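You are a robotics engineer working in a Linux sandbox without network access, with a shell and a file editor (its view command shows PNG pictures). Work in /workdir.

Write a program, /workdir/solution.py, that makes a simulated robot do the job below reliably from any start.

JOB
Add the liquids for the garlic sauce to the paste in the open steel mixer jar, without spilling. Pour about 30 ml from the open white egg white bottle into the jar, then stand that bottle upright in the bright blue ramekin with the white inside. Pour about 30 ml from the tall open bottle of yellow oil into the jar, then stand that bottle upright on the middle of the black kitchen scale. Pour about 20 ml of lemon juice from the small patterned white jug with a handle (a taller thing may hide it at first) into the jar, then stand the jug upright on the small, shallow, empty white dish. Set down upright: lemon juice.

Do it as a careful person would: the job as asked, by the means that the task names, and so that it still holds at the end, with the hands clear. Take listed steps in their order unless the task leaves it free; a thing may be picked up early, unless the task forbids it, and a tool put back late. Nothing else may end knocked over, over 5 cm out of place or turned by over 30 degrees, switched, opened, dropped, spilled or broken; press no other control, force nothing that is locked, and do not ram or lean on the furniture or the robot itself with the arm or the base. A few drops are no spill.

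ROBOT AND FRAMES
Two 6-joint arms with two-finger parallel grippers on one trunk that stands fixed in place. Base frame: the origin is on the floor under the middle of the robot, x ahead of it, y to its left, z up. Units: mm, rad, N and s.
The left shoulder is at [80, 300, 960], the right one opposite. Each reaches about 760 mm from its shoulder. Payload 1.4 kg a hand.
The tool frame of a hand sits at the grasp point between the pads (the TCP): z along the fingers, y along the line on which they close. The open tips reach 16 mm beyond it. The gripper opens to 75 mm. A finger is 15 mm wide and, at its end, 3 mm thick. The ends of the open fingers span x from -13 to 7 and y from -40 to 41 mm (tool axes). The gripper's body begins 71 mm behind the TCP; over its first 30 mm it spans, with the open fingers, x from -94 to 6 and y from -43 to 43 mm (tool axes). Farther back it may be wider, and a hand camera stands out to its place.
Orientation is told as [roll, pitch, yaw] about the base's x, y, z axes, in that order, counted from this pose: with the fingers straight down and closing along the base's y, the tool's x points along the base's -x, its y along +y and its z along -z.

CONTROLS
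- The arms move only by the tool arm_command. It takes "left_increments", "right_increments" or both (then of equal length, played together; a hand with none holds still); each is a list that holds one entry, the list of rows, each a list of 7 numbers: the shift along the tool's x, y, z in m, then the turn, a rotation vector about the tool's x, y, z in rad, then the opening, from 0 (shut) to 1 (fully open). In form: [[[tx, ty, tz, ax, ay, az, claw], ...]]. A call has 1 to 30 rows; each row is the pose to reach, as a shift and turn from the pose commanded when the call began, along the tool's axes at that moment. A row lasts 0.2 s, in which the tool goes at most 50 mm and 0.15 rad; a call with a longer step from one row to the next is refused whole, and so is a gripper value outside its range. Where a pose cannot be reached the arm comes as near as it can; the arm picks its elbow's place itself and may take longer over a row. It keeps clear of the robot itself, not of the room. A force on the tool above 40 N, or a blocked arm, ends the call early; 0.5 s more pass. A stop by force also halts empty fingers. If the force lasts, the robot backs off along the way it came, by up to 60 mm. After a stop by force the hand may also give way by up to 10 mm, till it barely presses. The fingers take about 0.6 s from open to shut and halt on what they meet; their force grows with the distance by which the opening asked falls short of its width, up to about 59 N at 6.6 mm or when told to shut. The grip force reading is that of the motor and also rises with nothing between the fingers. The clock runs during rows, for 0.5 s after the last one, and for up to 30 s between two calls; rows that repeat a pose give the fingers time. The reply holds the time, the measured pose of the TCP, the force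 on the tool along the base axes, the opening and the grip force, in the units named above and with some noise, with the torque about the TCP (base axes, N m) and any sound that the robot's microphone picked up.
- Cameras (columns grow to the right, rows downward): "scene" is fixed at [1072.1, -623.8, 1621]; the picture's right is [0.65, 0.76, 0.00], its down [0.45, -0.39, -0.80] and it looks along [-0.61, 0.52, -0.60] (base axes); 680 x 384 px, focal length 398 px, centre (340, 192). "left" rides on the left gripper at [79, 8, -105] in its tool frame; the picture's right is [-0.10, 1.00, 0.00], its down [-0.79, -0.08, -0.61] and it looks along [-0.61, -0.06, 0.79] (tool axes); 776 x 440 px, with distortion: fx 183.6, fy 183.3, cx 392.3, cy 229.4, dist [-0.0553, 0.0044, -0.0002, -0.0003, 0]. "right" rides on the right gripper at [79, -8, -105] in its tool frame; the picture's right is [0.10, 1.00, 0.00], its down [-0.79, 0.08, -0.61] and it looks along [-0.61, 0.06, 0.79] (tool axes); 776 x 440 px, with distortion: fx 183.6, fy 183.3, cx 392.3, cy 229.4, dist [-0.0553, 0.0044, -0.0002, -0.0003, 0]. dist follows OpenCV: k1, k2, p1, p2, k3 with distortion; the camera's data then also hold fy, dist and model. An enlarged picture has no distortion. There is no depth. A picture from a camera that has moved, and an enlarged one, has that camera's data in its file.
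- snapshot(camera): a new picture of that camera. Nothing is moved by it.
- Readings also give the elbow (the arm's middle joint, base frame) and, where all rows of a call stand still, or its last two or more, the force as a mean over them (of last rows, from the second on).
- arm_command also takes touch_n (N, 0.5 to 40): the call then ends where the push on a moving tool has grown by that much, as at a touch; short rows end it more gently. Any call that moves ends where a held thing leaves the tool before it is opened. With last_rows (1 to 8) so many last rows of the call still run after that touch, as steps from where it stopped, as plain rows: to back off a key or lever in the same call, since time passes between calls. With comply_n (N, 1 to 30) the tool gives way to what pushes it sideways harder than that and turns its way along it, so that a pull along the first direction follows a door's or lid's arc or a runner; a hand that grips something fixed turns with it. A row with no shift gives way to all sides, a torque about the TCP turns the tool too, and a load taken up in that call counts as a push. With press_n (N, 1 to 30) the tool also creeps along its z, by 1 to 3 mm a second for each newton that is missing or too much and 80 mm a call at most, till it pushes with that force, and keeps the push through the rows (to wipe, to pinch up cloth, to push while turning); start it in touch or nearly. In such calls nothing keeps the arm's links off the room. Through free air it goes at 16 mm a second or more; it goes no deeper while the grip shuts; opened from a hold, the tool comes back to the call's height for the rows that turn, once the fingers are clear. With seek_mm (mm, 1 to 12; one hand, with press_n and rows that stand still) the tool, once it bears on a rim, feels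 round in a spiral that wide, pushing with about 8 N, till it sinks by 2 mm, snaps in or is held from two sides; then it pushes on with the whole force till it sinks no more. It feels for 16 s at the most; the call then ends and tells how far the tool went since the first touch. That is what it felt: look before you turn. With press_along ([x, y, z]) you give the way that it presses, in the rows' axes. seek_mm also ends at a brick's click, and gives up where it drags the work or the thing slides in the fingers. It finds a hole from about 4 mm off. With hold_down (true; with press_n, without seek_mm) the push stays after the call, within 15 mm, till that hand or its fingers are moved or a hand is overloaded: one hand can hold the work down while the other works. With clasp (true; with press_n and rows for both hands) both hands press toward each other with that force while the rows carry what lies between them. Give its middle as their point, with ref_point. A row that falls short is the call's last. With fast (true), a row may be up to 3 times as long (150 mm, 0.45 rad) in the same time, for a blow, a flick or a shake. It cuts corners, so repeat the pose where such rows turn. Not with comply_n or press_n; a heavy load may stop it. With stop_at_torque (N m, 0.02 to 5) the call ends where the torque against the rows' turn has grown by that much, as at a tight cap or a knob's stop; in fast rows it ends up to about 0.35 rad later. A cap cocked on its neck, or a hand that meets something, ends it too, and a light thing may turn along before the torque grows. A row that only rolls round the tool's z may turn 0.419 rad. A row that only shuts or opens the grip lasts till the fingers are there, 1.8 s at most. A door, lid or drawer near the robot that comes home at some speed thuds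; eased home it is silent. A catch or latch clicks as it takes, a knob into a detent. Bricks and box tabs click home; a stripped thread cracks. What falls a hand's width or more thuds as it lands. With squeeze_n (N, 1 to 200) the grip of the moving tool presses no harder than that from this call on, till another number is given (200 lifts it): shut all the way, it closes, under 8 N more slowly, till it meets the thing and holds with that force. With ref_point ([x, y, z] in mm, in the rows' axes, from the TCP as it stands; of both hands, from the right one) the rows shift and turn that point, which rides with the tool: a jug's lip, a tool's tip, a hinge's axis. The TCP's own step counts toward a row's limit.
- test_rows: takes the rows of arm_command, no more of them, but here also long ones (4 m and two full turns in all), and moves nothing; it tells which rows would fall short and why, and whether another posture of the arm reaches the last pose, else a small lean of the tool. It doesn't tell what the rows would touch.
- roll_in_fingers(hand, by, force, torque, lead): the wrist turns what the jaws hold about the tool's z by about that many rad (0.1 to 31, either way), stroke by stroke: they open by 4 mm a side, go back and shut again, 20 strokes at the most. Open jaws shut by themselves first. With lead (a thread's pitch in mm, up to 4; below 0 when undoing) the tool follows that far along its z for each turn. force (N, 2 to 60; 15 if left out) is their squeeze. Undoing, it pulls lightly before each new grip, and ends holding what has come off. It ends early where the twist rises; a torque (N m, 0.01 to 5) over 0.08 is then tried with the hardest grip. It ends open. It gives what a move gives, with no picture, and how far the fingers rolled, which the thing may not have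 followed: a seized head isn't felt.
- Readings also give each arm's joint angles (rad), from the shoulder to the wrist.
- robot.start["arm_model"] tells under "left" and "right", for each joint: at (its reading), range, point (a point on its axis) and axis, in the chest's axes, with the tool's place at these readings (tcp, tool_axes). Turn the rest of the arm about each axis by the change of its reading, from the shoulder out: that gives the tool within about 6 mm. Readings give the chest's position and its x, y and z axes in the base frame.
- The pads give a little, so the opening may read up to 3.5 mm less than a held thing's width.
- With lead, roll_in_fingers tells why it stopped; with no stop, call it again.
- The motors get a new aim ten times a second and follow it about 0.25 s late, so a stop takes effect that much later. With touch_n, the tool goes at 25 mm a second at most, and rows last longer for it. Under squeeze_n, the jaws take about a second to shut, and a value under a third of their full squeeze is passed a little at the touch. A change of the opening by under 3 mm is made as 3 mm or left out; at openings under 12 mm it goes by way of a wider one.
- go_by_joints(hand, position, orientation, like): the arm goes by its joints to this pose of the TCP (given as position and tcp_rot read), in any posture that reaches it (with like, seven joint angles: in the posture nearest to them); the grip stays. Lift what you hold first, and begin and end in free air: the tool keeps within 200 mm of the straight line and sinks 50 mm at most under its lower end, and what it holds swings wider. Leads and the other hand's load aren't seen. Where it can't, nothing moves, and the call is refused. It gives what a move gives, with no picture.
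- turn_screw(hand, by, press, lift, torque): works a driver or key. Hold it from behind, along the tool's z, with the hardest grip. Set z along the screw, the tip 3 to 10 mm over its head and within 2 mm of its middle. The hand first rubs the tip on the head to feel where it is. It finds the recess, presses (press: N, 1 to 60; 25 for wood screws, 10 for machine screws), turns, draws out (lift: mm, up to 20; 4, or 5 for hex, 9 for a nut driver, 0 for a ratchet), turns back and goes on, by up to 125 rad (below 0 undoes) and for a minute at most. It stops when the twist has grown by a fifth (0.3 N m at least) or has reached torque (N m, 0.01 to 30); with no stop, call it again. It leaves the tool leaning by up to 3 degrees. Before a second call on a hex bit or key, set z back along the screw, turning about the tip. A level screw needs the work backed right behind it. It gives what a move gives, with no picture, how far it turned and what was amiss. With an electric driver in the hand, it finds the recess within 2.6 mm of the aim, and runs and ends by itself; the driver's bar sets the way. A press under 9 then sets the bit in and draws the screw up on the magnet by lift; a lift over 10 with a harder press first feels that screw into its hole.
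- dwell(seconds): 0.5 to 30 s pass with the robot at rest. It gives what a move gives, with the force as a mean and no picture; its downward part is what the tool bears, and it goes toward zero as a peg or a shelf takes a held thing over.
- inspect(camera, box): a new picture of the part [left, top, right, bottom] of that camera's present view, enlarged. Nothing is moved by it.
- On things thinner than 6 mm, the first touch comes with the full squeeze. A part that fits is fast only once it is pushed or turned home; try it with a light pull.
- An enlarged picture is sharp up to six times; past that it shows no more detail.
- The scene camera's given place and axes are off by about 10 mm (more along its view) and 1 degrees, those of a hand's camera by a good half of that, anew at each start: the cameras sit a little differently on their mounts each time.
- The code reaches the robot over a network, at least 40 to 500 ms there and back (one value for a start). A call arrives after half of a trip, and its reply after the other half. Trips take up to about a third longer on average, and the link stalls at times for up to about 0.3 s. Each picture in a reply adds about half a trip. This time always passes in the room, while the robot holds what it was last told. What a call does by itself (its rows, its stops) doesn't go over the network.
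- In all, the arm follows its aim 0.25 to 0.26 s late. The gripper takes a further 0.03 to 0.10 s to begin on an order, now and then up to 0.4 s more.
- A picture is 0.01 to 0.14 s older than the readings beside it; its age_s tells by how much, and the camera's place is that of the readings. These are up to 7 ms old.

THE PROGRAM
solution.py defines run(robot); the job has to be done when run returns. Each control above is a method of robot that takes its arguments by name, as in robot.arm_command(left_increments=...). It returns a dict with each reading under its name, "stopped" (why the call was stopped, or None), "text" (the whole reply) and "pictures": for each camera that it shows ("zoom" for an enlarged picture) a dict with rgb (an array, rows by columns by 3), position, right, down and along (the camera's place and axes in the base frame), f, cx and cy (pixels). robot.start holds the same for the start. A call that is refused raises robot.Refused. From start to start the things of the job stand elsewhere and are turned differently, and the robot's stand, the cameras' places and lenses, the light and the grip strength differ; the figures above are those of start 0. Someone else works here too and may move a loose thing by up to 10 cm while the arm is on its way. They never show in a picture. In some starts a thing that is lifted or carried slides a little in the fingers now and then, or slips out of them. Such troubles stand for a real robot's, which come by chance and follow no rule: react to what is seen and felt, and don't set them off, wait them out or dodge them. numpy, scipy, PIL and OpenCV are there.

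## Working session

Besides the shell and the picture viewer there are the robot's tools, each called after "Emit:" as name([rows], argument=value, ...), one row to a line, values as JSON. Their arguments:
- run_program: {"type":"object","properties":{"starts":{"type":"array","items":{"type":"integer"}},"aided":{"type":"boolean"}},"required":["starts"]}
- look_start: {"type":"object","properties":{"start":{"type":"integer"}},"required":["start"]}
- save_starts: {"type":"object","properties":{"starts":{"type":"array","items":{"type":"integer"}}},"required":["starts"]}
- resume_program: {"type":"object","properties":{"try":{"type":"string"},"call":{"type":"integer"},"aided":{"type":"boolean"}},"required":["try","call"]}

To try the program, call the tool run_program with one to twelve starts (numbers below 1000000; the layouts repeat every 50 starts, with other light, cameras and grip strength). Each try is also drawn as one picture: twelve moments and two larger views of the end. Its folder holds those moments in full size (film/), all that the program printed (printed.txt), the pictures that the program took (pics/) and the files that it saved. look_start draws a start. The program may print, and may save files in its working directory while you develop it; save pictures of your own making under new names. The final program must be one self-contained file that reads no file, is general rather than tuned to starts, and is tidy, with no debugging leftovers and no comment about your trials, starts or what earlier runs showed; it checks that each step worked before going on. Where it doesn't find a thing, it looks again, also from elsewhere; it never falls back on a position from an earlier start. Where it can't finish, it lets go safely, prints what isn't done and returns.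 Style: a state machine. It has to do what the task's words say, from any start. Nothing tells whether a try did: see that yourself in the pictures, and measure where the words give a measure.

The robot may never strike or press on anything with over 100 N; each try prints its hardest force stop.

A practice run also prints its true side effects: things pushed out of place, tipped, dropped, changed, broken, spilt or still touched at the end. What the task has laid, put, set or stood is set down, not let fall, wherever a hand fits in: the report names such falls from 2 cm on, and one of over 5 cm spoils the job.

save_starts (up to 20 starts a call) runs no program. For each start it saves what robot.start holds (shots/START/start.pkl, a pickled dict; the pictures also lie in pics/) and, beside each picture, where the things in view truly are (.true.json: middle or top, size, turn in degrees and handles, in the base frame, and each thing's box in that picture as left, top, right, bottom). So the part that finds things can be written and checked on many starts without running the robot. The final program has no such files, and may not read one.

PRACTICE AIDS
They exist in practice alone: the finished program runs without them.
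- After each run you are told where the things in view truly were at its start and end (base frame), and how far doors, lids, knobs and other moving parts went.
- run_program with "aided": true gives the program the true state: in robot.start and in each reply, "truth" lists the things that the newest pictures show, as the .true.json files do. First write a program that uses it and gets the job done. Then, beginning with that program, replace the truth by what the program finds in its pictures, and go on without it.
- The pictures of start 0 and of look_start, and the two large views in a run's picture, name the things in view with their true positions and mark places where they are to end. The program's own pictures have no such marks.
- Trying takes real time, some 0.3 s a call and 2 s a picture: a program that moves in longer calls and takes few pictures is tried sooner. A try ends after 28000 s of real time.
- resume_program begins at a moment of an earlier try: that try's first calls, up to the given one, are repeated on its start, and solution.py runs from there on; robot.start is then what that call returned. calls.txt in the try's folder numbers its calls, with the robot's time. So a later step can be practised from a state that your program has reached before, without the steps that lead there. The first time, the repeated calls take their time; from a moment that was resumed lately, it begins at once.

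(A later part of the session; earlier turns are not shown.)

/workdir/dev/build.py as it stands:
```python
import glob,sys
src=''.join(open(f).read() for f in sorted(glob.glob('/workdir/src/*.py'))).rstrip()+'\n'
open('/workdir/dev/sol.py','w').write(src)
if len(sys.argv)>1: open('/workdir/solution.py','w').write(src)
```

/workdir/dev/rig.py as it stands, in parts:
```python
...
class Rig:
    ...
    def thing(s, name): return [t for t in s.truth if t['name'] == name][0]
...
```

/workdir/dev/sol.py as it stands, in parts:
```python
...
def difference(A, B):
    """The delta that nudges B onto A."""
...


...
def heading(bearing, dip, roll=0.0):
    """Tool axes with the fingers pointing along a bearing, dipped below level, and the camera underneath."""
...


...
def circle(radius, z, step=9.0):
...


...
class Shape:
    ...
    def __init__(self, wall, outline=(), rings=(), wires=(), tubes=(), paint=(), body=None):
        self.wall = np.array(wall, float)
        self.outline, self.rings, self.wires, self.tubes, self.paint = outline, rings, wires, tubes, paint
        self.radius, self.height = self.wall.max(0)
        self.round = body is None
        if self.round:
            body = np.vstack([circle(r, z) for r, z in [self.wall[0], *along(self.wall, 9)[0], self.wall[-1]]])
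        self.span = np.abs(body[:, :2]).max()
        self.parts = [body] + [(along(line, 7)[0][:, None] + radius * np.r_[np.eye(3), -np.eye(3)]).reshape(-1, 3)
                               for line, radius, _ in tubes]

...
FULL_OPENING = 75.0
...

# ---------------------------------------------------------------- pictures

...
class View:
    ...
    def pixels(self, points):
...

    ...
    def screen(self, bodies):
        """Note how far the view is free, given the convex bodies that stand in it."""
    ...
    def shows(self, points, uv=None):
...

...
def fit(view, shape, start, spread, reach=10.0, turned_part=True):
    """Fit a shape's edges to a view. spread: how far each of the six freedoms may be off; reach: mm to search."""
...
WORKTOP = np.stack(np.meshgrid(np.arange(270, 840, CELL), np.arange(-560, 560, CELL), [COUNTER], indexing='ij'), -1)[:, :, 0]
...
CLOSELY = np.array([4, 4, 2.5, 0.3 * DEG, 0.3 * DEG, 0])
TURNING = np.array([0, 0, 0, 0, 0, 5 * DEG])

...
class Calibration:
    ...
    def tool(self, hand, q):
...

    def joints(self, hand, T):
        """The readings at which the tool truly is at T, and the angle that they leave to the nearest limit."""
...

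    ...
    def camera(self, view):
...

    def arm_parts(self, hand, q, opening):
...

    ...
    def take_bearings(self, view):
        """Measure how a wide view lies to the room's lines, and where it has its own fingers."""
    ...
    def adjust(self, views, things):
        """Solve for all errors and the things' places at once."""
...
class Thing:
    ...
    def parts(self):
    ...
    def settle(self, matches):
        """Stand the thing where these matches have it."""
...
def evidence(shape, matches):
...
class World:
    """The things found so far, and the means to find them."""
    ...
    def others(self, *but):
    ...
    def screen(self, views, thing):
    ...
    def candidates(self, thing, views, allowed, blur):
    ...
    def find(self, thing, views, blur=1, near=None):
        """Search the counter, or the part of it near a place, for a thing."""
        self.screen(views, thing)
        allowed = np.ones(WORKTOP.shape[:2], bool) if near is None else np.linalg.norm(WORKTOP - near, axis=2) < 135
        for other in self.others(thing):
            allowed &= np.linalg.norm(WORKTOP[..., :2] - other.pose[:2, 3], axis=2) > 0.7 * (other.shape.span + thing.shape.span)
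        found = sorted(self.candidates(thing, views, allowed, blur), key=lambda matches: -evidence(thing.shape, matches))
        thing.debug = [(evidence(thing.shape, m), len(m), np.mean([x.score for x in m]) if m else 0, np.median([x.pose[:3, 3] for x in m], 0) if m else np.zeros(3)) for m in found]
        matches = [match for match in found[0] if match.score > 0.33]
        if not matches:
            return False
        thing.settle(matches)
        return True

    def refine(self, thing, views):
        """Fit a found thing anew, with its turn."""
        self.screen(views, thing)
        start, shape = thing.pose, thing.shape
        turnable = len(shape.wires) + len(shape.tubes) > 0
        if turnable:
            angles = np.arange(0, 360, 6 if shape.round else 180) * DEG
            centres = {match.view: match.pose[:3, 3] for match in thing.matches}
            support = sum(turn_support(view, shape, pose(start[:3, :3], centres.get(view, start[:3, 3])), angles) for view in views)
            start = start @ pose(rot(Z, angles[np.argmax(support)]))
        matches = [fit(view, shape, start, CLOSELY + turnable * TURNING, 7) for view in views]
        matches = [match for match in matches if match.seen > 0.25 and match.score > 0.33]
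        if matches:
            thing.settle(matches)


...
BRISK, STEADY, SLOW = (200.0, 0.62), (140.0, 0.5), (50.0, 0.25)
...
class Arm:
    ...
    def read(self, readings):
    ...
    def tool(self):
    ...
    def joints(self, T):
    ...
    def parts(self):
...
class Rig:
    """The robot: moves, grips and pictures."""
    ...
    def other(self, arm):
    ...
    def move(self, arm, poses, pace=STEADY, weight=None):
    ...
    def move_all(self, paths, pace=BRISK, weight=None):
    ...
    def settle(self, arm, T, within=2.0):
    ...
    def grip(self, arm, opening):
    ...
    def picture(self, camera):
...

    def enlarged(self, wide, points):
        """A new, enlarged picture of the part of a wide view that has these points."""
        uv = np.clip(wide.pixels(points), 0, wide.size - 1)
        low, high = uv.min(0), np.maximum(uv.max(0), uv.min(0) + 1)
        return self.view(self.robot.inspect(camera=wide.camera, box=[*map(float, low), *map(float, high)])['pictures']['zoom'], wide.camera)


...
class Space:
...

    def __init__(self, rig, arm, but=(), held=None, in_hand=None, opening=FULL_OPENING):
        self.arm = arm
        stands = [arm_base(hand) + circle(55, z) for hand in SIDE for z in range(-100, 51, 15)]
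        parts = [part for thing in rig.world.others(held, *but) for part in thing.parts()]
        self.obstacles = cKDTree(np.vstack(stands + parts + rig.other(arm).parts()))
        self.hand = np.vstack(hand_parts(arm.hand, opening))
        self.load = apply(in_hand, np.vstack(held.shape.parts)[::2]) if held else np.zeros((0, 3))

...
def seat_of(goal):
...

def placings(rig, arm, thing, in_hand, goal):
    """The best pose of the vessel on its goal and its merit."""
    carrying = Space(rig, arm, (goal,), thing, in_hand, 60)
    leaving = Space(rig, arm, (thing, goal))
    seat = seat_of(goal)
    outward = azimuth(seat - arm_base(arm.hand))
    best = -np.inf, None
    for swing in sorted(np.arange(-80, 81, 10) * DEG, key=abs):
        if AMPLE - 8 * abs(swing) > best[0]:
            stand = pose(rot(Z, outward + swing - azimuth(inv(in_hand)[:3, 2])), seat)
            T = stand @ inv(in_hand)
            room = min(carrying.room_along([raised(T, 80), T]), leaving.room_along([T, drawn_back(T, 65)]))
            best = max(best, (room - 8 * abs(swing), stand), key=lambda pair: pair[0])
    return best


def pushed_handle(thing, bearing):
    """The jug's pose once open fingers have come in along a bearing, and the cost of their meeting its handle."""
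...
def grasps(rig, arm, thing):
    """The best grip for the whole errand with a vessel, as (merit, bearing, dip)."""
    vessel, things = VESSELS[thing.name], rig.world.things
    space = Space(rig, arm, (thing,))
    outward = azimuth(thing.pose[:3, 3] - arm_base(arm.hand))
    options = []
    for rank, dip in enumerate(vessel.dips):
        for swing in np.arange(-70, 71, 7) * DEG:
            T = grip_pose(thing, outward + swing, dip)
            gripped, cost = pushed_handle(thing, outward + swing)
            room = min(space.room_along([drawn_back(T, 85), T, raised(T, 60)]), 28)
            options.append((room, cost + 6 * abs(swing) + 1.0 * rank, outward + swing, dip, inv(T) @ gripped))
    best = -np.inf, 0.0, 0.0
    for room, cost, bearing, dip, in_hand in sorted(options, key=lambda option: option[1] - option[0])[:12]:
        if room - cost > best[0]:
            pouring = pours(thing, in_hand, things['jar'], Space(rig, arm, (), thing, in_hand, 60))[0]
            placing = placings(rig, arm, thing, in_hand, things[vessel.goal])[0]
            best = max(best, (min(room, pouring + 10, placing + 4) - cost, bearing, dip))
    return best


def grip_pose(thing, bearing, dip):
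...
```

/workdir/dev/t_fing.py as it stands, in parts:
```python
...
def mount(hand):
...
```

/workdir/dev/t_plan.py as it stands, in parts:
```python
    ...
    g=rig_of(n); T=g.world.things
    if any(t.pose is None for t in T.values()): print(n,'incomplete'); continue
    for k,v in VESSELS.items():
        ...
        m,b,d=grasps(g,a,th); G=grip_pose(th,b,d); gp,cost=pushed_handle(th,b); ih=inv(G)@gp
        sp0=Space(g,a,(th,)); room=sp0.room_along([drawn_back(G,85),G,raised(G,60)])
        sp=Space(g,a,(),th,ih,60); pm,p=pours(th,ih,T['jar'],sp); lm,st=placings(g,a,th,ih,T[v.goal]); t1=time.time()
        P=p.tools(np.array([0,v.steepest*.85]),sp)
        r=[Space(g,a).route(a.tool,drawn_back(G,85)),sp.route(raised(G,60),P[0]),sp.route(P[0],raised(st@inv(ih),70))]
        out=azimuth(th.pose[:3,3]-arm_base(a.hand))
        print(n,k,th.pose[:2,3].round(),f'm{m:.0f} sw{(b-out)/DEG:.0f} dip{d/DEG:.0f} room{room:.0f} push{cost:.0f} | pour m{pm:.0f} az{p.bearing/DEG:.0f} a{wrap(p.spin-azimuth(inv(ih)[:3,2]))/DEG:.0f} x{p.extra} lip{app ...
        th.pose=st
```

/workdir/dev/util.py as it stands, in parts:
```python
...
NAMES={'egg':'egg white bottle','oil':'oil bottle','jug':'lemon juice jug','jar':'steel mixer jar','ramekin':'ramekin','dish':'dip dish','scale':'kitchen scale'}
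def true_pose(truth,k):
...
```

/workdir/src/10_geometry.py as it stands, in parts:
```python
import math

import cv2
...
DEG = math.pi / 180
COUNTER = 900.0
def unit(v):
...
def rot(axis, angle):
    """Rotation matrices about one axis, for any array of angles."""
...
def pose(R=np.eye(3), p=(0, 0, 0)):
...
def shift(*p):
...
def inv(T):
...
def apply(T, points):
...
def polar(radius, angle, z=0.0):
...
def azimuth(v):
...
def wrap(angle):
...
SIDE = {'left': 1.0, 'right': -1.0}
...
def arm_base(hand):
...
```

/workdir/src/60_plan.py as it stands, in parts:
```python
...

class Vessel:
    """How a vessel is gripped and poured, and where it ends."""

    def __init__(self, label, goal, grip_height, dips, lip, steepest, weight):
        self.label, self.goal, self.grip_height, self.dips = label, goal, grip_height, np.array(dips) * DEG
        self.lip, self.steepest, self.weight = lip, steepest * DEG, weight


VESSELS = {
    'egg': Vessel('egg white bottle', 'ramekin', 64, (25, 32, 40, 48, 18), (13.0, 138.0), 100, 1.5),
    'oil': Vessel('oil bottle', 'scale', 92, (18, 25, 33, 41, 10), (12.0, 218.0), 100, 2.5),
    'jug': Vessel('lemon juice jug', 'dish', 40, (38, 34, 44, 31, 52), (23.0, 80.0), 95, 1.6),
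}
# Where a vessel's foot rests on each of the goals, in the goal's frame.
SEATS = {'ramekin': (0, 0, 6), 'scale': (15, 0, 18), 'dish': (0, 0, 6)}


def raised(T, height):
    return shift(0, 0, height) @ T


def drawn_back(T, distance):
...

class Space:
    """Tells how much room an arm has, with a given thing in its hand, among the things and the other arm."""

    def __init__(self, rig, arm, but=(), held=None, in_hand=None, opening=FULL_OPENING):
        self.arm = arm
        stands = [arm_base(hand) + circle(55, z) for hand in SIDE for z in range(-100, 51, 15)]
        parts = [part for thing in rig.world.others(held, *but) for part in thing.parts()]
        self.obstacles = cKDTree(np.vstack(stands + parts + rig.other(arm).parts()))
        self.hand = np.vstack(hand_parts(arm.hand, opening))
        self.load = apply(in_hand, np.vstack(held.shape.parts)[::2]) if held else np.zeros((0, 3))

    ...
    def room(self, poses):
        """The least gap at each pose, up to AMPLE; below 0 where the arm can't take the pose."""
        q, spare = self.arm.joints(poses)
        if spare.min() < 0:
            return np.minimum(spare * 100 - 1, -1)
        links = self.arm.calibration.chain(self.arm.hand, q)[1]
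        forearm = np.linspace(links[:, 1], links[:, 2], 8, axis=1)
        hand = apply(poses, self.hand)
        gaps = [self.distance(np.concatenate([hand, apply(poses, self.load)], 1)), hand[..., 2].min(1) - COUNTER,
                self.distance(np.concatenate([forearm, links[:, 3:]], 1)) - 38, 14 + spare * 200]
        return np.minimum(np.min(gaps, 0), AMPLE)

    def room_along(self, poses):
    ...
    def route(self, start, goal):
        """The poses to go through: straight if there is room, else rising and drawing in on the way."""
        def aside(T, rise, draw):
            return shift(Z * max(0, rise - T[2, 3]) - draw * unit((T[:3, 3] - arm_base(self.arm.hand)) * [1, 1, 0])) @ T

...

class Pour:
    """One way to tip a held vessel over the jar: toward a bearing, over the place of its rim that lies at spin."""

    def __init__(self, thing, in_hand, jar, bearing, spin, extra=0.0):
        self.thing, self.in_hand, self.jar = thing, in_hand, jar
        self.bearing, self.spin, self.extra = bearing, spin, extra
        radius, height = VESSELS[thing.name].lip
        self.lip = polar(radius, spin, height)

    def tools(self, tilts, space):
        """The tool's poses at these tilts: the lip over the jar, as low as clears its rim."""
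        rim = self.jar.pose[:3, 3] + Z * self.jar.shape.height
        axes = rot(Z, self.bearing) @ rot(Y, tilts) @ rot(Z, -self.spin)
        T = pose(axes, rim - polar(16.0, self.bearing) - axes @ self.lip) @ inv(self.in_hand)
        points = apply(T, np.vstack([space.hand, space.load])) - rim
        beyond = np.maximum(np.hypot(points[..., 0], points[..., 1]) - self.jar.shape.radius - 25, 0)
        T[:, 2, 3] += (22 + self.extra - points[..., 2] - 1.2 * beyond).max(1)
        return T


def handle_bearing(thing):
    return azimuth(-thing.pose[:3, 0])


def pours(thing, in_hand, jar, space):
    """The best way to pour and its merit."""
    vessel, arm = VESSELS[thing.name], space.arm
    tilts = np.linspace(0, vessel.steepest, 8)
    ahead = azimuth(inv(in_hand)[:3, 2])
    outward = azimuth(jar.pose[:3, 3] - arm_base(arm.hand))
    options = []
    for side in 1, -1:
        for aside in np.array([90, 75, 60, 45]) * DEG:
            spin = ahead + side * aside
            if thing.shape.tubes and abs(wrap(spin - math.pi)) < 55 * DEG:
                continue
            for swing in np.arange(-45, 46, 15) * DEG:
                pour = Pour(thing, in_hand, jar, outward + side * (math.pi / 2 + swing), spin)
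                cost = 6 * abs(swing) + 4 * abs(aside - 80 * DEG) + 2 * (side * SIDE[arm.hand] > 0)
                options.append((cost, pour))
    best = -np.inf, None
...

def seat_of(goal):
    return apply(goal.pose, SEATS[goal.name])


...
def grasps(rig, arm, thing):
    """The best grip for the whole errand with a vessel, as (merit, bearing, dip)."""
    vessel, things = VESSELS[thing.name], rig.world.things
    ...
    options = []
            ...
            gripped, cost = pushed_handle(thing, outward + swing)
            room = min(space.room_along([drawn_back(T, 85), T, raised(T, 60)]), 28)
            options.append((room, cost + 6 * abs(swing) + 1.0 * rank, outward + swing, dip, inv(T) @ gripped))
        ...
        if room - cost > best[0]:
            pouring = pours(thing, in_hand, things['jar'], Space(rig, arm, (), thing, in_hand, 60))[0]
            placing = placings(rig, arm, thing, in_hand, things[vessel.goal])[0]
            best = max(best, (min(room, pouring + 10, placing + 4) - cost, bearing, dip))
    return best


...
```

```bash
cd /workdir; python3 - <<'E'
p='src/60_plan.py'; s=open(p).read()
old=s[s.index('class Vessel:'):s.index('def raised')]
s=s.replace(old,'''class Vessel:
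    """How a vessel is gripped and poured, and where it ends."""

    def __init__(self, label, goal, grip_height, dips, lip, tilts, weight):
        self.label, self.goal, self.grip_height, self.dips = label, goal, grip_height, np.array(dips) * DEG
        self.lip, self.weight = lip, weight
        self.dry_tilt, self.steepest = np.array(tilts) * DEG


VESSELS = {
    'egg': Vessel('egg white bottle', 'ramekin', 70, (25, 31, 20, 38, 46), (13.0, 138.0), (48, 98), 1.5),
    'oil': Vessel('oil bottle', 'scale', 92, (18, 25, 11, 33, 41), (12.0, 218.0), (55, 98), 2.5),
    'jug': Vessel('lemon juice jug', 'dish', 61, (27, 33, 23, 40, 48), (23.0, 80.0), (32, 92), 1.6),
}
# Where a vessel's foot rests on each of the goals, in the goal's frame.
SEATS = {'ramekin': (0, 0, 6), 'scale': (15, 0, 18), 'dish': (0, 0, 6)}


''')
s=s.replace('''class Space:''','''def inward(arm, T):
    return unit((arm_base(arm.hand) - T[:3, 3]) * [1, 1, 0])


def lift_off(arm, T):
    return [raised(T, 10), shift(35 * Z + 10 * inward(arm, T)) @ T]


class Space:''')
s=s.replace("return shift(Z * max(0, rise - T[2, 3]) - draw * unit((T[:3, 3] - arm_base(self.arm.hand)) * [1, 1, 0])) @ T","return shift(Z * max(0, rise - T[2, 3]) + draw * inward(self.arm, T)) @ T")
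s=s.replace("hand[..., 2].min(1) - COUNTER,","hand[..., 2].min(1) - COUNTER + 5,")
old=s[s.index('class Pour:'):s.index('def seat_of')]
s=s.replace(old,'''class Pour:
    """One way to tip a held vessel over the jar: toward a bearing, over the place of its rim that lies at spin."""

    def __init__(self, space, jar, bearing, spin, nearer, higher):
        self.space, self.jar, self.vessel = space, jar, VESSELS[space.held.name]
        self.bearing, self.spin, self.nearer, self.higher = bearing, spin, nearer, higher
        self.lip = polar(self.vessel.lip[0], spin, self.vessel.lip[1])

    def tools(self, tilts):
        """The tool's poses at these tilts: the lip comes over the jar before anything can run, as low as clears its rim."""
        space, rim = self.space, self.jar.pose[:3, 3] + Z * self.jar.shape.height
        short = self.nearer + 130 * np.maximum(1 - tilts / self.vessel.dry_tilt, 0)
        lip = rim - polar(14.0, self.bearing) + short[:, None] * inward(space.arm, self.jar.pose)
        axes = rot(Z, self.bearing) @ rot(Y, tilts) @ rot(Z, -self.spin)
        T = pose(axes, lip - axes @ self.lip) @ inv(space.in_hand)
        points = apply(T, np.vstack([space.hand, space.load])) - rim
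        beyond = np.clip(np.hypot(points[..., 0], points[..., 1]) - self.jar.shape.radius - 30, 0, 50)
        T[:, 2, 3] += (20 + self.higher - points[..., 2] - beyond).max(1)
        return T


def handle_bearing(thing):
    return azimuth(-thing.pose[:3, 0])


def best_pour(space, jar):
    """The best way to pour and its merit."""
    vessel, hand = VESSELS[space.held.name], space.arm.hand
    tilts = np.r_[0, vessel.dry_tilt / 2, np.linspace(vessel.dry_tilt, vessel.steepest, 5)]
    ahead = azimuth(inv(space.in_hand)[:3, 2])
    outward = azimuth(jar.pose[:3, 3] - arm_base(hand))
    options = []
    for side, aside, swing, nearer, higher in itertools.product(
            (1, -1), np.array([90, 75, 60, 105]) * DEG, np.arange(-45, 46, 15) * DEG, (0, 15, 30), (0, 25)):
        spin = ahead + side * aside
        if not space.held.shape.tubes or abs(wrap(spin - math.pi)) > 55 * DEG:
            cost = 5 * abs(swing) + 4 * abs(aside - 80 * DEG) + 2 * (side * SIDE[hand] > 0) + 0.005 * nearer ** 2 + 0.2 * higher
            options.append((cost, Pour(space, jar, outward + side * (math.pi / 2 + swing), spin, nearer, higher)))
    best = -np.inf, None
    for cost, pour in sorted(options, key=lambda option: option[0]):
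        if 20 - cost > best[0]:
            best = max(best, (min(space.room(pour.tools(tilts)).min(), 20) - cost, pour), key=lambda pair: pair[0])
    return best


''')
s=s.replace("        self.arm = arm\n        stands","        self.arm, self.held, self.in_hand = arm, held, in_hand\n        stands")
s=s.replace("pouring = pours(thing, in_hand, things['jar'], Space(rig, arm, (), thing, in_hand, 60))[0]","pouring = best_pour(Space(rig, arm, (), thing, in_hand, 60), things['jar'])[0]")
s=s.replace("space.room_along([drawn_back(T, 85), T, raised(T, 60)])","space.room_along([drawn_back(T, 85), T, *lift_off(arm, T)])")
s=s.replace("min(room, pouring + 10, placing + 4)","min(room, pouring + 12, placing + 4)")
s=s.replace("14 + spare * 200]","16 + spare * 200]")
open(p,'w').write(s)
p='src/10_geometry.py'; s=open(p).read()
s=s.replace("import math\n","import itertools\nimport math\n",1)
open(p,'w').write(s)
p='dev/t_plan.py'; s=open(p).read()
s=s.replace("pours(th,ih,T['jar'],sp)","best_pour(sp,T['jar'])").replace("v.steepest*.85]),sp)","v.steepest*.85]))").replace("[drawn_back(G,85),G,raised(G,60)]","[drawn_back(G,85),G,*lift_off(a,G)]").replace("sp.route(raised(G,60)","sp.route(lift_off(a,G)[1]").replace("x{p.extra}","n{p.nearer} h{p.higher}")
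s=s.replace("print(n,k,th.pose[:2,3].round(),","print(n,k,th.pose[:2,3].round(),T['jar'].pose[:2,3].round() if k=='egg' else '',").replace("if any(t.pose is None for t in T.values()): print(n,'incomplete'); continue","if any(t.pose is None for t in T.values()): print(n,'incomplete',[t.name for t in T.values() if t.pose is None]); continue")
open(p,'w').write(s)
E
python3 dev/build.py; (python3 dev/t_plan.py 0 15 > /tmp/a.txt 2>&1 &) ; python3 dev/t_plan.py 15 30 > /tmp/b.txt; sleep 8; cat /tmp/a.txt /tmp/b.txt | sed 's/ routes//; s/pour //; s/place //'
```

```text
0 egg [506.  76.] [670. -20.] m26 sw0 dip25 room26 push0 | m14 az-118 a-105 n30 h0 lip79 | m32 | [1190, 1134, 1134] 0.9 0.0
0 oil [ 620. -162.]  m25 sw-7 dip25 room26 push0 | m18 az115 a105 n0 h0 lip83 | m35 | [1190, 1183, 1183] 0.5 0.1
0 jug [ 730. -210.]  m9 sw-7 dip27 room20 push10 | m12 az130 a105 n30 h0 lip62 | m28 | [1190, 1129, 1129] 0.3 0.0
1 egg [414. 143.] [520. -20.] m27 sw0 dip31 room35 push0 | m20 az-125 a-75 n0 h0 lip55 | m35 | [1190, 1161, 1161] 0.2 0.0
1 oil [ 493. -206.]  m25 sw0 dip33 room35 push0 | m20 az121 a75 n0 h0 lip63 | m35 | [1190, 1183, 1183] 0.6 0.1
1 jug [ 594. -198.]  m17 sw-14 dip33 room33 push9 | m20 az121 a75 n0 h0 lip38 | m35 | [1190, 1149, 1149] 0.3 0.1
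2 egg [507. 181.] [570. -20.] m27 sw0 dip31 room35 push0 | m19 az-122 a-90 n0 h0 lip66 | m35 | [1190, 1161, 1161] 0.3 0.0
2 oil [ 537. -210.]  m26 sw-7 dip25 room28 push0 | m20 az119 a75 n0 h0 lip60 | m35 | [1190, 1183, 1183] 0.5 0.0
2 jug [ 630. -210.]  m17 sw-21 dip33 room32 push8 | m19 az119 a90 n0 h0 lip49 | m35 | [1190, 1149, 1149] 0.3 0.0
3 egg [419. 245.] [543.  11.] m27 sw0 dip31 room35 push0 | m20 az-121 a-75 n0 h0 lip55 | m35 | [1190, 1161, 1161] 0.4 0.0
3 oil [ 572. -130.]  m24 sw28 dip25 room30 push0 | m20 az123 a75 n0 h0 lip60 | m35 | [1190, 1183, 1183] 0.5 0.1
3 jug [ 638. -213.]  m19 sw-49 dip33 room25 push0 | m19 az123 a90 n0 h0 lip49 | m35 | [1190, 1149, 1149] 0.3 0.0
4 egg [438. 259.] [570. -20.] m27 sw0 dip31 room35 push0 | m19 az-122 a-90 n0 h0 lip66 | m35 | [1190, 1161, 1161] 0.2 0.0
4 oil [ 535. -209.]  m25 sw0 dip33 room35 push0 | m20 az119 a75 n0 h0 lip63 | m35 | [1190, 1183, 1183] 0.6 0.1
4 jug [ 630. -210.]  m15 sw-21 dip40 room32 push8 | m16 az134 a105 n15 h0 lip58 | m35 | [1190, 1144, 1144] 0.3 0.0
5 egg [468. 152.] [540. -12.] m27 sw0 dip31 room35 push0 | m20 az-123 a-75 n0 h0 lip55 | m32 | [1190, 1161, 1161] 0.4 0.0
5 oil [ 520. -158.]  m28 sw0 dip18 room31 push0 | m20 az121 a75 n0 h0 lip59 | m35 | [1190, 1183, 1183] 0.6 0.1
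5 jug [ 646. -186.]  m16 sw-14 dip33 room29 push10 | m19 az121 a90 n0 h0 lip49 | m35 | [1190, 1149, 1149] 0.4 0.1
6 egg [556. 177.] [570. -20.] m27 sw0 dip31 room33 push0 | m19 az-122 a-90 n0 h0 lip66 | m35 | [1190, 1161, 1161] 0.4 0.0
6 oil [ 539. -185.]  m25 sw0 dip33 room35 push0 | m20 az119 a75 n0 h0 lip63 | m35 | [1190, 1183, 1183] 0.7 0.1
6 jug [ 647. -256.]  m14 sw-21 dip33 room35 push11 | m17 az-61 a-90 n0 h0 lip49 | m35 | [1190, 1148, 1148] 0.7 0.2
7 egg [581. 133.] [570. -20.] m22 sw-49 dip31 room30 push0 | m19 az-122 a-90 n0 h0 lip66 | m35 | [1190, 1161, 1161] 0.5 0.1
7 oil [ 545. -208.]  m27 sw-7 dip18 room28 push0 | m20 az119 a75 n0 h0 lip59 | m35 | [1190, 1183, 1183] 0.7 0.1
7 jug [ 654. -196.]  m19 sw0 dip33 room28 push8 | m17 az-61 a-90 n0 h0 lip49 | m35 | [1190, 1148, 1148] 0.4 0.2
8 egg [435. 125.] [570. -20.] m27 sw0 dip31 room35 push0 | m19 az-122 a-90 n0 h0 lip66 | m35 | [1190, 1161, 1161] 0.4 0.0
8 oil [ 523. -149.]  m26 sw7 dip25 room28 push0 | m20 az119 a75 n0 h0 lip60 | m35 | [1190, 1183, 1183] 0.6 0.1
8 jug [ 624. -200.]  m18 sw-7 dip33 room35 push9 | m17 az-61 a-90 n0 h0 lip49 | m35 | [1190, 1148, 1148] 0.5 0.1
9 egg [390. 174.] [475.  20.] m27 sw0 dip31 room35 push0 | m20 az-124 a-75 n0 h0 lip55 | m35 | [1190, 1161, 1161] 0.3 0.0
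9 oil [ 527. -132.]  m24 sw28 dip25 room30 push0 | m20 az128 a75 n0 h0 lip60 | m35 | [1190, 1183, 1183] 0.7 0.1
9 jug [ 645. -190.]  m16 sw-42 dip33 room28 push6 | m20 az128 a75 n0 h0 lip38 | m35 | [1190, 1149, 1149] 0.3 0.1
10 egg [659. 166.] [646.  -4.] m27 sw0 dip31 room32 push0 | m16 az-132 a-105 n15 h0 lip78 | m35 | [1190, 1155, 1155] 0.5 0.0
10 oil [ 637. -170.]  m26 sw-7 dip25 room27 push0 | m19 az117 a90 n0 h0 lip71 | m35 | [1190, 1183, 1183] 0.5 0.1
10 jug [ 739. -299.]  m-6 sw-28 dip23 room12 push13 | m15 az-63 a-105 n15 h0 lip63 | m19 | [1194, 1134, 1134] 0.4 0.4
11 egg [498. 159.] [670. -20.] m26 sw0 dip25 room26 push0 | m14 az-118 a-105 n30 h0 lip79 | m32 | [1190, 1133, 1133] 1.1 0.0
11 oil [ 619. -175.]  m27 sw0 dip25 room29 push0 | m18 az115 a105 n0 h0 lip83 | m35 | [1190, 1183, 1183] 0.5 0.1
11 jug [ 718. -216.]  m10 sw-7 dip27 room22 push11 | m10 az-80 a-105 n30 h0 lip62 | m28 | [1190, 1128, 1128] 0.6 0.1
12 egg [524. 246.] [670. -20.] m26 sw0 dip25 room26 push0 | m14 az-118 a-105 n30 h0 lip79 | m32 | [1190, 1134, 1134] 1.3 0.0
12 oil [ 626. -199.]  m25 sw-21 dip25 room28 push0 | m18 az115 a105 n0 h0 lip83 | m35 | [1190, 1183, 1183] 0.7 0.1
12 jug [ 720. -212.]  m16 sw-7 dip27 room17 push0 | m12 az130 a105 n30 h0 lip62 | m28 | [1190, 1129, 1129] 1.0 0.1
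13 egg [571. 164.] [591.  -1.] m27 sw0 dip31 room31 push0 | m19 az-120 a-90 n0 h0 lip66 | m35 | [1190, 1161, 1161] 0.5 0.0
13 oil [ 622. -179.]  m25 sw0 dip33 room35 push0 | m19 az119 a90 n0 h0 lip72 | m35 | [1190, 1183, 1183] 0.8 0.1
13 jug [ 730. -210.]  m9 sw0 dip33 room21 push11 | m17 az119 a105 n15 h0 lip60 | m35 | [1190, 1133, 1133] 0.3 0.1
14 egg [568. 173.] [570. -20.] m27 sw0 dip31 room35 push0 | m19 az-122 a-90 n0 h0 lip66 | m35 | [1190, 1161, 1161] 0.4 0.0
14 oil [ 542. -162.]  m28 sw0 dip18 room30 push0 | m20 az119 a75 n0 h0 lip59 | m35 | [1190, 1183, 1183] 0.6 0.1
14 jug [ 630. -210.]  m17 sw-21 dip33 room32 push8 | m19 az119 a90 n0 h0 lip49 | m35 | [1190, 1149, 1149] 0.4 0.0
15 egg [440. 207.] [570. -20.] m27 sw0 dip31 room35 push0 | m19 az-122 a-90 n0 h0 lip66 | m35 | [1190, 1161, 1161] 0.2 0.0
15 oil [ 551. -173.]  m24 sw14 dip33 room31 push0 | m20 az119 a75 n0 h0 lip63 | m35 | [1190, 1183, 1183] 0.6 0.1
15 jug [ 641. -187.]  m17 sw-7 dip33 room30 push9 | m19 az119 a90 n0 h0 lip49 | m35 | [1190, 1149, 1149] 0.3 0.1
16 egg [620. 163.] [635.  19.] m25 sw-14 dip25 room26 push0 | m19 az-116 a-90 n0 h0 lip67 | m32 | [1190, 1161, 1161] 0.4 0.1
16 oil [ 622. -152.]  m26 sw-7 dip25 room30 push0 | m19 az119 a90 n0 h0 lip71 | m35 | [1190, 1183, 1183] 0.5 0.1
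16 jug [ 730. -210.]  m8 sw-7 dip27 room19 push10 | m14 az119 a105 n30 h0 lip62 | m28 | [1190, 1118, 1118] 0.4 0.0
17 egg [521. 155.] [570.  30.] m26 sw-7 dip25 room26 push0 | m20 az-118 a-75 n0 h0 lip52 | m32 | [1190, 1161, 1161] 0.4 0.1
17 oil [ 503. -139.]  m26 sw-7 dip25 room35 push0 | m20 az123 a75 n0 h0 lip60 | m35 | [1190, 1183, 1183] 0.4 0.0
17 jug [ 608. -160.]  m11 sw-14 dip33 room35 push14 | m15 az-57 a-105 n15 h0 lip60 | m35 | [1190, 1134, 1134] 0.6 0.1
18 egg [596. 139.] [479.  10.] m22 sw-21 dip46 room29 push0 | m20 az-125 a-75 n0 h0 lip62 | m35 | [1190, 1161, 1161] 0.3 0.1
18 oil [ 594. -119.]  m24 sw14 dip33 room28 push0 | m20 az127 a75 n0 h0 lip63 | m35 | [1190, 1183, 1183] 0.4 0.1
18 jug [ 630. -210.]  m16 sw-7 dip33 room28 push10 | m20 az127 a75 n0 h0 lip38 | m35 | [1190, 1149, 1149] 0.3 0.1
19 egg [502. 216.] [496.  76.] m23 sw-35 dip25 room26 push0 | m20 az-117 a-75 n0 h0 lip52 | m32 | [1190, 1161, 1161] 0.4 0.1
19 oil [ 536. -162.]  m27 sw-14 dip18 room29 push0 | m20 az131 a75 n0 h0 lip59 | m35 | [1190, 1183, 1183] 0.6 0.1
19 jug [ 617. -143.]  m26 sw-7 dip33 room33 push0 | m19 az131 a90 n0 h0 lip49 | m35 | [1190, 1147, 1147] 0.3 0.1
20 egg [675. 169.] [670. -20.] m24 sw21 dip25 room26 push0 | m14 az-118 a-105 n30 h0 lip79 | m32 | [1190, 1132, 1132] 0.9 0.0
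20 oil [ 637. -165.]  m26 sw7 dip25 room31 push0 | m18 az115 a105 n0 h0 lip83 | m35 | [1190, 1183, 1183] 0.5 0.1
20 jug [ 737. -228.]  m11 sw-14 dip27 room22 push10 | m10 az-80 a-105 n30 h0 lip62 | m28 | [1190, 1128, 1128] 0.4 0.1
21 egg [400. 151.] [463. -32.] m27 sw0 dip31 room35 push0 | m20 az-129 a-75 n0 h0 lip55 | m35 | [1190, 1161, 1161] 0.3 0.0
21 oil [ 537. -186.]  m25 sw21 dip25 room33 push0 | m20 az124 a75 n0 h0 lip60 | m35 | [1190, 1183, 1183] 0.7 0.1
21 jug [ 654. -239.]  m27 sw0 dip33 room35 push0 | m20 az124 a75 n0 h0 lip38 | m35 | [1190, 1149, 1149] 0.3 0.1
22 egg [590. 248.] [570.  80.] m24 sw0 dip46 room28 push0 | m18 az-113 a-90 n15 h0 lip64 | m35 | [1190, 1148, 1148] 0.6 0.1
22 oil [506. -92.]  m27 sw-14 dip18 room28 push0 | m20 az127 a75 n0 h0 lip59 | m35 | [1190, 1183, 1183] 0.6 0.1
22 jug [644. -96.]  m21 sw-21 dip33 room33 push0 | m12 az142 a105 n30 h0 lip60 | m35 | [1190, 1128, 1128] 0.7 0.2
23 egg [545. 188.] [570. -20.] m27 sw0 dip31 room35 push0 | m19 az-122 a-90 n0 h0 lip66 | m35 | [1190, 1161, 1161] 0.3 0.0
23 oil [ 591. -158.]  m21 sw28 dip25 room25 push0 | m20 az119 a75 n0 h0 lip60 | m35 | [1190, 1183, 1183] 0.6 0.1
23 jug [ 638. -258.]  m23 sw-35 dip33 room35 push0 | m19 az119 a90 n0 h0 lip49 | m35 | [1190, 1149, 1149] 0.4 0.1
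24 egg [558.  60.] [570. -70.] m17 sw-35 dip38 room24 push0 | m16 az-141 a-105 n15 h0 lip76 | m35 | [1190, 1156, 1156] 0.4 0.1
24 oil [ 552. -198.]  m21 sw42 dip33 room32 push0 | m20 az114 a75 n0 h0 lip63 | m35 | [1190, 1183, 1183] 0.6 0.1
24 jug [ 654. -270.]  m17 sw-21 dip33 room31 push8 | m19 az114 a90 n0 h0 lip49 | m35 | [1190, 1149, 1149] 0.3 0.1
25 egg [673. 178.] [644.   2.] m24 sw21 dip31 room27 push0 | m16 az-132 a-105 n15 h0 lip78 | m35 | [1190, 1156, 1156] 0.5 0.1
25 oil [ 624. -154.]  m24 sw7 dip33 room30 push0 | m17 az117 a105 n15 h0 lip81 | m35 | [1190, 1173, 1173] 0.6 0.1
25 jug [ 730. -210.]  m1 sw-35 dip23 room13 push6 | m17 az117 a105 n15 h0 lip63 | m19 | [1190, 1133, 1133] 0.6 0.0
26 egg [436. 294.] [551.  28.] m27 sw0 dip31 room35 push0 | m20 az-119 a-75 n0 h0 lip55 | m35 | [1190, 1161, 1161] 0.3 0.0
26 oil [ 529. -153.]  m25 sw0 dip33 room33 push0 | m19 az124 a90 n0 h0 lip72 | m35 | [1190, 1183, 1183] 0.9 0.1
26 jug [ 639. -199.]  m13 sw-21 dip33 room28 push12 | m16 az-56 a-105 n0 h0 lip60 | m35 | [1190, 1149, 1149] 0.5 0.2
27 egg [626. 120.] [670. -20.] m26 sw0 dip25 room26 push0 | m14 az-118 a-105 n30 h0 lip79 | m32 | [1190, 1134, 1134] 0.6 0.0
27 oil [ 629. -203.]  m27 sw0 dip25 room31 push0 | m18 az115 a105 n0 h0 lip83 | m35 | [1190, 1183, 1183] 0.5 0.0
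27 jug [ 719. -197.]  m15 sw0 dip27 room22 push7 | m10 az-80 a-105 n30 h0 lip62 | m28 | [1190, 1128, 1128] 0.6 0.1
28 egg [539. 123.] [670. -20.] m26 sw0 dip25 room26 push0 | m14 az-118 a-105 n30 h0 lip79 | m32 | [1190, 1133, 1133] 1.2 0.0
28 oil [ 636. -198.]  m23 sw-21 dip25 room27 push0 | m18 az115 a105 n0 h0 lip83 | m35 | [1190, 1183, 1183] 1.2 0.1
28 jug [ 728. -216.]  m2 sw0 dip27 room11 push9 | m10 az-80 a-105 n30 h0 lip62 | m28 | [1190, 1128, 1128] 0.8 0.2
29 egg [547. 118.] [570. -20.] m25 sw-14 dip25 room26 push0 | m20 az-122 a-75 n0 h0 lip52 | m32 | [1190, 1161, 1161] 0.4 0.1
29 oil [ 598. -170.]  m22 sw7 dip18 room23 push0 | m20 az119 a75 n0 h0 lip59 | m35 | [1190, 1183, 1183] 0.5 0.1
29 jug [ 644. -282.]  m23 sw-35 dip33 room35 push0 | m19 az119 a90 n0 h0 lip49 | m35 | [1190, 1149, 1149] 0.5 0.1
```

```bash
cd /workdir
python3 - <<'E'
p='src/60_plan.py'; s=open(p).read()
s=s.replace("def __init__(self, rig, arm, but=(), held=None, in_hand=None, opening=FULL_OPENING):","def __init__(self, rig, arm, but=(), held=None, in_hand=None, opening=FULL_OPENING, also=()):")
s=s.replace("cKDTree(np.vstack(stands + parts + rig.other(arm).parts()))","cKDTree(np.vstack([*stands, *parts, *rig.other(arm).parts(), *also]))")
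s=s.replace('''def handle_bearing(thing):''','''    def parts(self, tilt):
        """Points on the arm and the vessel at this tilt."""
        arm, T = self.space.arm, self.tools(np.array([tilt]))[0]
        vessel = [apply(T @ self.space.in_hand, part) for part in self.space.held.shape.parts]
        return arm.calibration.arm_parts(arm.hand, arm.joints(T)[0], 60) + vessel

    def lip_at(self, T):
        return apply(T @ self.space.in_hand, self.lip)


def looking_from(arm, eye, target):
    """The tool's pose at which its camera is at eye and has the target in the clear, under the fingers."""
    sight = unit(target - eye)
    axes = heading(azimuth(sight), math.asin(-sight[2]) + 3 * DEG)
    return pose(axes, eye - axes @ arm.calibration.mount[arm.hand][:3, 3])


def watching_pose(rig, arm, pour):
    """Where the free hand sees most of the stream without being in the way."""
    tilts = np.linspace(0, pour.vessel.steepest, 5)
    space = Space(rig, arm, also=[part for tilt in tilts for part in pour.parts(tilt)])
    stream = pour.lip_at(pour.tools(tilts[3:4])[0]) - np.arange(12, 130, 8)[:, None] * Z
    in_the_way = cKDTree(np.vstack(pour.parts(tilts[3]) + [part for thing in rig.world.others(pour.space.held) for part in thing.parts()]))
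    homeward = azimuth(arm_base(arm.hand) - stream[0])
    best = -np.inf, None
    for swing, rise, distance in itertools.product(np.arange(-30, 31, 10) * DEG, np.array([18, 26, 34]) * DEG, (300, 360, 420)):
        eye = stream[5] + distance * polar(math.cos(rise), homeward + swing, math.sin(rise))
        T = looking_from(arm, eye, stream[5])
        sight_lines = stream[:, None] + unit(eye - stream)[:, None] * np.arange(8, 260, 6)[:, None]
        seen = (in_the_way.query(sight_lines, distance_upper_bound=9)[0].min(1) > 8).mean()
        best = max(best, (space.room(T[None])[0] + 30 * seen - 0.02 * distance - 4 * abs(swing), T), key=lambda pair: pair[0])
    return best[1]


def handle_bearing(thing):''')
s=s.replace("        return T\n\n\n    def parts","        return T\n\n    def parts")
open(p,'w').write(s)

p='src/40_world.py'; s=open(p).read()
old=s[s.index("        found = sorted(self.candidates"):s.index("    def refine(")]
s=s.replace(old,'''        matches = max(self.candidates(thing, views, allowed, blur), key=lambda matches: evidence(thing.shape, matches))
        self.note('find', thing.name, evidence(thing.shape, matches), [match.score for match in matches])
        if evidence(thing.shape, matches) < (0.55 if near is None else 0.2) or max(match.score for match in matches) < 0.42:
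            return False
        thing.settle([match for match in matches if match.score > 0.33])
        return True

    def note(self, *words):
        pass

    def spot(self, thing, view, spread=NEARBY, reach=10):
        """Fit a thing in one view, close to where it is thought to be."""
        self.screen([view], thing)
        return fit(view, thing.shape, thing.pose, spread + thing.shape.turnable * TURNING, reach)

''')
s=s.replace("        turnable = len(shape.wires) + len(shape.tubes) > 0\n        if turnable:","        if shape.turnable:").replace("CLOSELY + turnable * TURNING","CLOSELY + shape.turnable * TURNING")
open(p,'w').write(s)
p='src/20_shapes.py'; s=open(p).read()
s=s.replace("        self.round = body is None\n","        self.round, self.turnable = body is None, len(wires) + len(tubes) > 0\n")
open(p,'w').write(s)
p='src/35_search.py'; s=open(p).read()
s=s.replace("TURNING = np","NEARBY = np.array([6, 6, 2.5, 0.4 * DEG, 0.4 * DEG, 0])\nIN_FINGERS = np.array([5, 5, 5, 3 * DEG, 3 * DEG, 0])\nTURNING = np")
open(p,'w').write(s)
E
cat > src/80_job.py <<'E'
# ---------------------------------------------------------------- the job

# Where the left hand looks from (the right one mirrors it): place, bearing, dip and roll.
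LOOKOUTS = [((350, 350, 1180), -12, 52, 0), ((400, 250, 1200), -15, 15, 85), ((420, 130, 1230), 8, 40, 0)]
SEARCH_ORDER = ('jar', 'oil', 'egg', 'ramekin', 'scale', 'dish', 'jug')


class Failed(Exception):
    """The job can't go on."""


def lookout(hand, place, bearing, dip, roll):
    side = SIDE[hand]
    return pose(heading(side * bearing * DEG, dip * DEG, side * roll * DEG), np.multiply(place, [1, side, 1]))


def surroundings(middle, radius, height):
    return middle + np.vstack([circle(radius, z, radius) for z in (0, height)])


class Job:
    """A state machine: each state is a method that returns the next one."""

    def __init__(self, robot):
        self.rig = Rig(robot)
        self.world, self.things = self.rig.world, self.rig.world.things
        self.to_pour, self.to_place = list(VESSELS), list(VESSELS)
        self.arm = self.thing = self.vessel = None
        self.first_view = self.rig.view(robot.start['pictures']['scene'], 'scene')
        self.note = self.world.note

    def run(self):
        state = self.survey
        while state:
            self.note('STATE', state.__name__, self.rig.time)
            state = state()

    # ------------------------------------------------------------ looking

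    def hand_views(self, arm):
        wide = self.rig.picture(arm.hand)
        self.world.calibration.take_bearings(wide)
        worktop = WORKTOP[12:-12:6, ::6].reshape(-1, 3)
        ahead = worktop[np.abs(worktop[:, 1] - 130 * SIDE[arm.hand]) < 190]
        middle = np.median(wide.pixels(ahead[wide.shows(ahead)]), 0)
        middle = np.clip(middle, [190, 108], wide.size - [191, 109])
        return [wide, self.rig.enlarged(wide, middle + [[-190, -108], [190, 108]])]

    def scene_view(self, middle, radius):
        self.first_view.pose = self.world.calibration.camera(self.first_view)
        return self.rig.enlarged(self.first_view, self.first_view.pixels(surroundings(middle, radius, 150)))

    def survey(self):
        arms, calibration = self.rig.arms.values(), self.world.calibration
        self.rig.move_all({arm: [raised(arm.tool, 1085 - arm.tool[2, 3])] for arm in arms})
        calibration.take_bearings(self.first_view)
        views = [self.first_view]
        for k, place in enumerate(LOOKOUTS):
            self.rig.move_all({arm: [lookout(arm.hand, *place)] for arm in arms})
            views += [view for arm in arms for view in self.hand_views(arm)]
            if k == 0:
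                views += [self.scene_view(np.array([560, y, COUNTER]), 170) for y in (230, 0, -230)]
        self.rig.move_all({arm: [lookout(arm.hand, *LOOKOUTS[0])] for arm in arms})
        calibration.adjust(views, [])
        for name in SEARCH_ORDER:
            if self.world.find(self.things[name], views, blur=2 if len(self.world.others()) < 3 else 1):
                calibration.adjust(views, self.world.others())
        for thing in self.world.others():
            self.world.refine(thing, views)
        calibration.adjust(views, self.world.others())
        self.views = views
        return self.choose

    def sight(self, thing, view=None):
        """Take a standing thing's place from the working hand's camera; False if it is not there."""
        match = self.world.spot(thing, view or self.rig.picture(self.arm.hand))
        self.note('sight', thing.name, match.score, match.seen, difference(match.pose, thing.pose) / [1, 1, 1, DEG, DEG, DEG])
        if match.score < 0.4:
            return False
        thing.pose = pose(rot(Z, azimuth(match.pose[:3, 0])), match.pose[:3, 3])
        return True

    def sight_held(self, view):
        """Take the held vessel's pose in the fingers from that hand's camera."""
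        match = self.world.spot(self.thing, view, IN_FINGERS, 14)
        self.note('held', match.score, match.seen, difference(match.pose, self.thing.pose) / [1, 1, 1, DEG, DEG, DEG], self.arm.weight, self.arm.width)
        if match.score < 0.4:
            return False
        self.thing.pose, self.arm.in_hand = match.pose, inv(self.arm.tool) @ match.pose
        return True

    # ------------------------------------------------------------ moving

    def space(self, *but):
        arm = self.arm
        return Space(self.rig, arm, but, arm.held, arm.in_hand, arm.width)

    def travel(self, arm, goal, space=None):
        route = (space or Space(self.rig, arm, (), arm.held, arm.in_hand, arm.width)).route(arm.tool, goal)
        if route is None:
            raise Failed('no free way for the %s hand' % arm.hand)
        self.rig.move(arm, route, STEADY if arm.held else BRISK)

    # ------------------------------------------------------------ states

    def choose(self):
        if not self.to_place:
            return self.withdraw
        self.thing, self.vessel = self.things[self.to_place[0]], VESSELS[self.to_place[0]]
        middle = self.thing.pose[:3, 3] + self.things[self.vessel.goal].pose[:3, 3]
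        self.arm = self.rig.arms['left' if middle[1] > 0 else 'right']
        return self.approach

    def approach(self):
        merit, *self.grip = grasps(self.rig, self.arm, self.thing)
        self.note('grip', merit, np.array(self.grip) / DEG)
        self.travel(self.arm, drawn_back(grip_pose(self.thing, *self.grip), 85))
        if not self.sight(self.thing):
            raise Failed('not there')
        return self.reach_in

    def reach_in(self):
        rig, arm, thing = self.rig, self.arm, self.thing
        T = grip_pose(thing, *self.grip)
        rig.settle(arm, drawn_back(T, 60), 3)
        rig.move(arm, [T], SLOW)
        thing.pose = pushed_handle(thing, self.grip[0])[0]
        if not self.sight(thing):
            raise Failed('not there')
        rig.settle(arm, grip_pose(thing, *self.grip))
        return self.close

    def close(self):
        rig, arm, thing = self.rig, self.arm, self.thing
        rig.grip(arm, 0)
        arm.held, arm.in_hand = thing, inv(arm.tool) @ thing.pose
        arm.in_hand[1, 3] = 0
        rig.move(arm, lift_off(arm, arm.tool), SLOW, self.vessel.weight)
        self.sight_held(rig.picture(arm.hand))
        return self.carry_to_jar if thing.name in self.to_pour else self.carry_to_goal

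    def carry_to_jar(self):
        rig, arm, watcher = self.rig, self.arm, self.rig.other(self.arm)
        merit, self.way = best_pour(self.space(), self.things['jar'])
        self.note('pour', merit, self.way.bearing / DEG, self.way.nearer, self.way.higher)
        self.travel(watcher, watching_pose(rig, watcher, self.way))
        self.travel(arm, self.way.tools(np.zeros(1))[0])
        view = rig.picture(arm.hand)
        self.sight_held(view)
        self.sight(self.things['jar'], view)
        return self.pour

    def pour(self):
        return self.carry_to_goal

    def carry_to_goal(self):
        rig, arm, thing, goal = self.rig, self.arm, self.thing, self.things[self.vessel.goal]
        merit, stand = best_placing(rig, arm, thing, arm.in_hand, goal)
        self.travel(arm, raised(stand, goal.shape.height + 14) @ inv(arm.in_hand))
        view = rig.picture(arm.hand)
        self.sight_held(view)
        if not self.sight(goal, view):
            raise Failed('goal not there')
        self.stand = pose(stand[:3, :3], seat_of(goal))
        return self.set_down

    def set_down(self):
        rig, arm, goal = self.rig, self.arm, self.things[self.vessel.goal]
        T = self.stand @ inv(arm.in_hand)
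        rig.settle(arm, raised(T, goal.shape.height + 4))
        rig.move(arm, [raised(T, 6)], SLOW)
        rig.settle(arm, raised(T, 6))
        self.note('over', difference(arm.tool, T) / [1, 1, 1, DEG, DEG, DEG])
        rig.move(arm, [T], SLOW)
        self.note('at', difference(arm.tool, T) / [1, 1, 1, DEG, DEG, DEG])
        arm.bias *= 0
        rig.move(arm, [raised(T, -3)], SLOW, 0.0)
        self.note('down', difference(arm.tool, T) / [1, 1, 1, DEG, DEG, DEG], arm.bias / DEG)
        return self.release

    def release(self):
        rig, arm = self.rig, self.arm
        arm.held, arm.bias = None, np.zeros(6)
        rig.grip(arm, FULL_OPENING)
        self.thing.pose = self.stand
        rig.move(arm, [drawn_back(arm.tool, 70)], STEADY)
        self.sight(self.thing)
        self.to_place.remove(self.thing.name)
        return self.choose

    def withdraw(self):
        for arm in self.rig.arms.values():
            self.travel(arm, lookout(arm.hand, *LOOKOUTS[0]))


def run(robot):
    Job(robot).run()
E
sed -i 's/def placings(/def best_placing(/; s/placing = placings(/placing = best_placing(/' src/60_plan.py; sed -i 's/=placings(/=best_placing(/' dev/t_plan.py
python3 - <<'E'
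p='/workdir/src/50_rig.py'; s=open(p).read()
old=s[s.index("    def enlarged("):]
s=s.replace(old,'''    def enlarged(self, wide, pixels):
        """A new, enlarged picture of the part of a wide view that has these pixels."""
        low = np.clip(pixels.min(0), 0, wide.size - 20)
        high = np.clip(pixels.max(0), low + 19, wide.size - 1)
        reply = self.robot.inspect(camera=wide.camera, box=[*map(float, low), *map(float, high)])
        return self.view(reply['pictures']['zoom'], wide.camera)


''')
open(p,'w').write(s)
E
python3 dev/build.py
cat > dev/harness.py <<'E'
"""Development wrapper: logs every call, prints notes, compares with the truth."""
import sys, time, pickle, traceback
import sol
from sol import *
from util import true_pose, NAMES
np.set_printoptions(precision=1, suppress=True, linewidth=200)
def fmt(w):
    if isinstance(w,(float,np.floating)): return f'{w:.2f}'
    if isinstance(w,list): return '['+' '.join(map(fmt,w))+']'
    return str(w)
class Logged:
    def __init__(s,robot):
        s.robot=robot; s.start=robot.start; s.log=[]; s.truth={}; s.Refused=robot.Refused; s.n=0; s.keep('start',{},robot.start)
    def keep(s,name,kw,r):
        for t in r.get('truth') or []: s.truth[t['name']]=t
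        s.log.append(dict(name=name,kw=kw,r={k:(v if k!='pictures' else {c:{a:b for a,b in p.items() if a!='rgb'} for c,p in v.items()}) for k,v in r.items() if k!='text'}))
    def __getattr__(s,name):
        def call(**kw):
            r=getattr(s.robot,name)(**kw); s.n+=1; s.keep(name,kw,r)
            if r.get('stopped'): print('   STOPPED',r['stopped'])
            return r
        return call
def note_to(L):
    def note(*w): print(f'{L.n:3d}',' '.join(map(fmt,w)),flush=True)
    return note
def compare(job,L):
    known=[t for t in job.world.others() if NAMES.get(t.name) in L.truth]
    if not known: return
    E=np.array([difference(t.pose,true_pose(L.truth,t.name)) for t in known]); m=np.median(E[:,:2],0)
    print('   vs truth: shift',m,' '.join(f'{t.name}{e[:2]-m}'+(f'{e[5]/DEG:.0f}d' if t.shape.turnable else '') for t,e in zip(known,E)),'missing',[t.name for t in job.things.values() if t.pose is None])
def main(robot,cls):
    L=Logged(robot); t0=time.time(); World.note=staticmethod(note_to(L))
    job=cls(L); job.L=L
    try: job.run()
    except Exception: traceback.print_exc(file=sys.stdout)
    pickle.dump(dict(log=L.log,errors=job.world.calibration.errors,extra=getattr(job,'extra',None)),open('log.pkl','wb'))
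    print('sim',job.rig.time,'real',round(time.time()-t0))
E
cat > solution.py <<'E'
import sys; sys.path.insert(0,'/workdir/dev')
from harness import *
class Dev(Job):
    def survey(self):
        n=super().survey(); compare(self,self.L)
        for k,e in self.world.calibration.errors.items(): print('   ',k,e/([DEG]*6+[1]*6+[DEG]*3 if k!='scene' else [1]*3+[DEG]*3))
        return n
    def pour(self):
        self.to_pour.remove(self.thing.name)
        self.rig.move(self.arm,self.way.tools(np.linspace(0,self.vessel.dry_tilt*0.8,5)))
        w=self.rig.other(self.arm); v=self.rig.picture(w.hand)
        m=self.world.spot(self.thing,v,IN_FINGERS,14); self.note('watched',m.score,m.seen,difference(m.pose,self.thing.pose)/[1,1,1,DEG,DEG,DEG])
        self.rig.move(self.arm,self.way.tools(np.linspace(self.vessel.dry_tilt*0.8,0,5)))
        return self.carry_to_goal
    def release(self):
        n=super().release(); self.rig.picture('scene'); compare(self,self.L); return n
def run(robot): main(robot,Dev)
E
```

```text
(no output)
```

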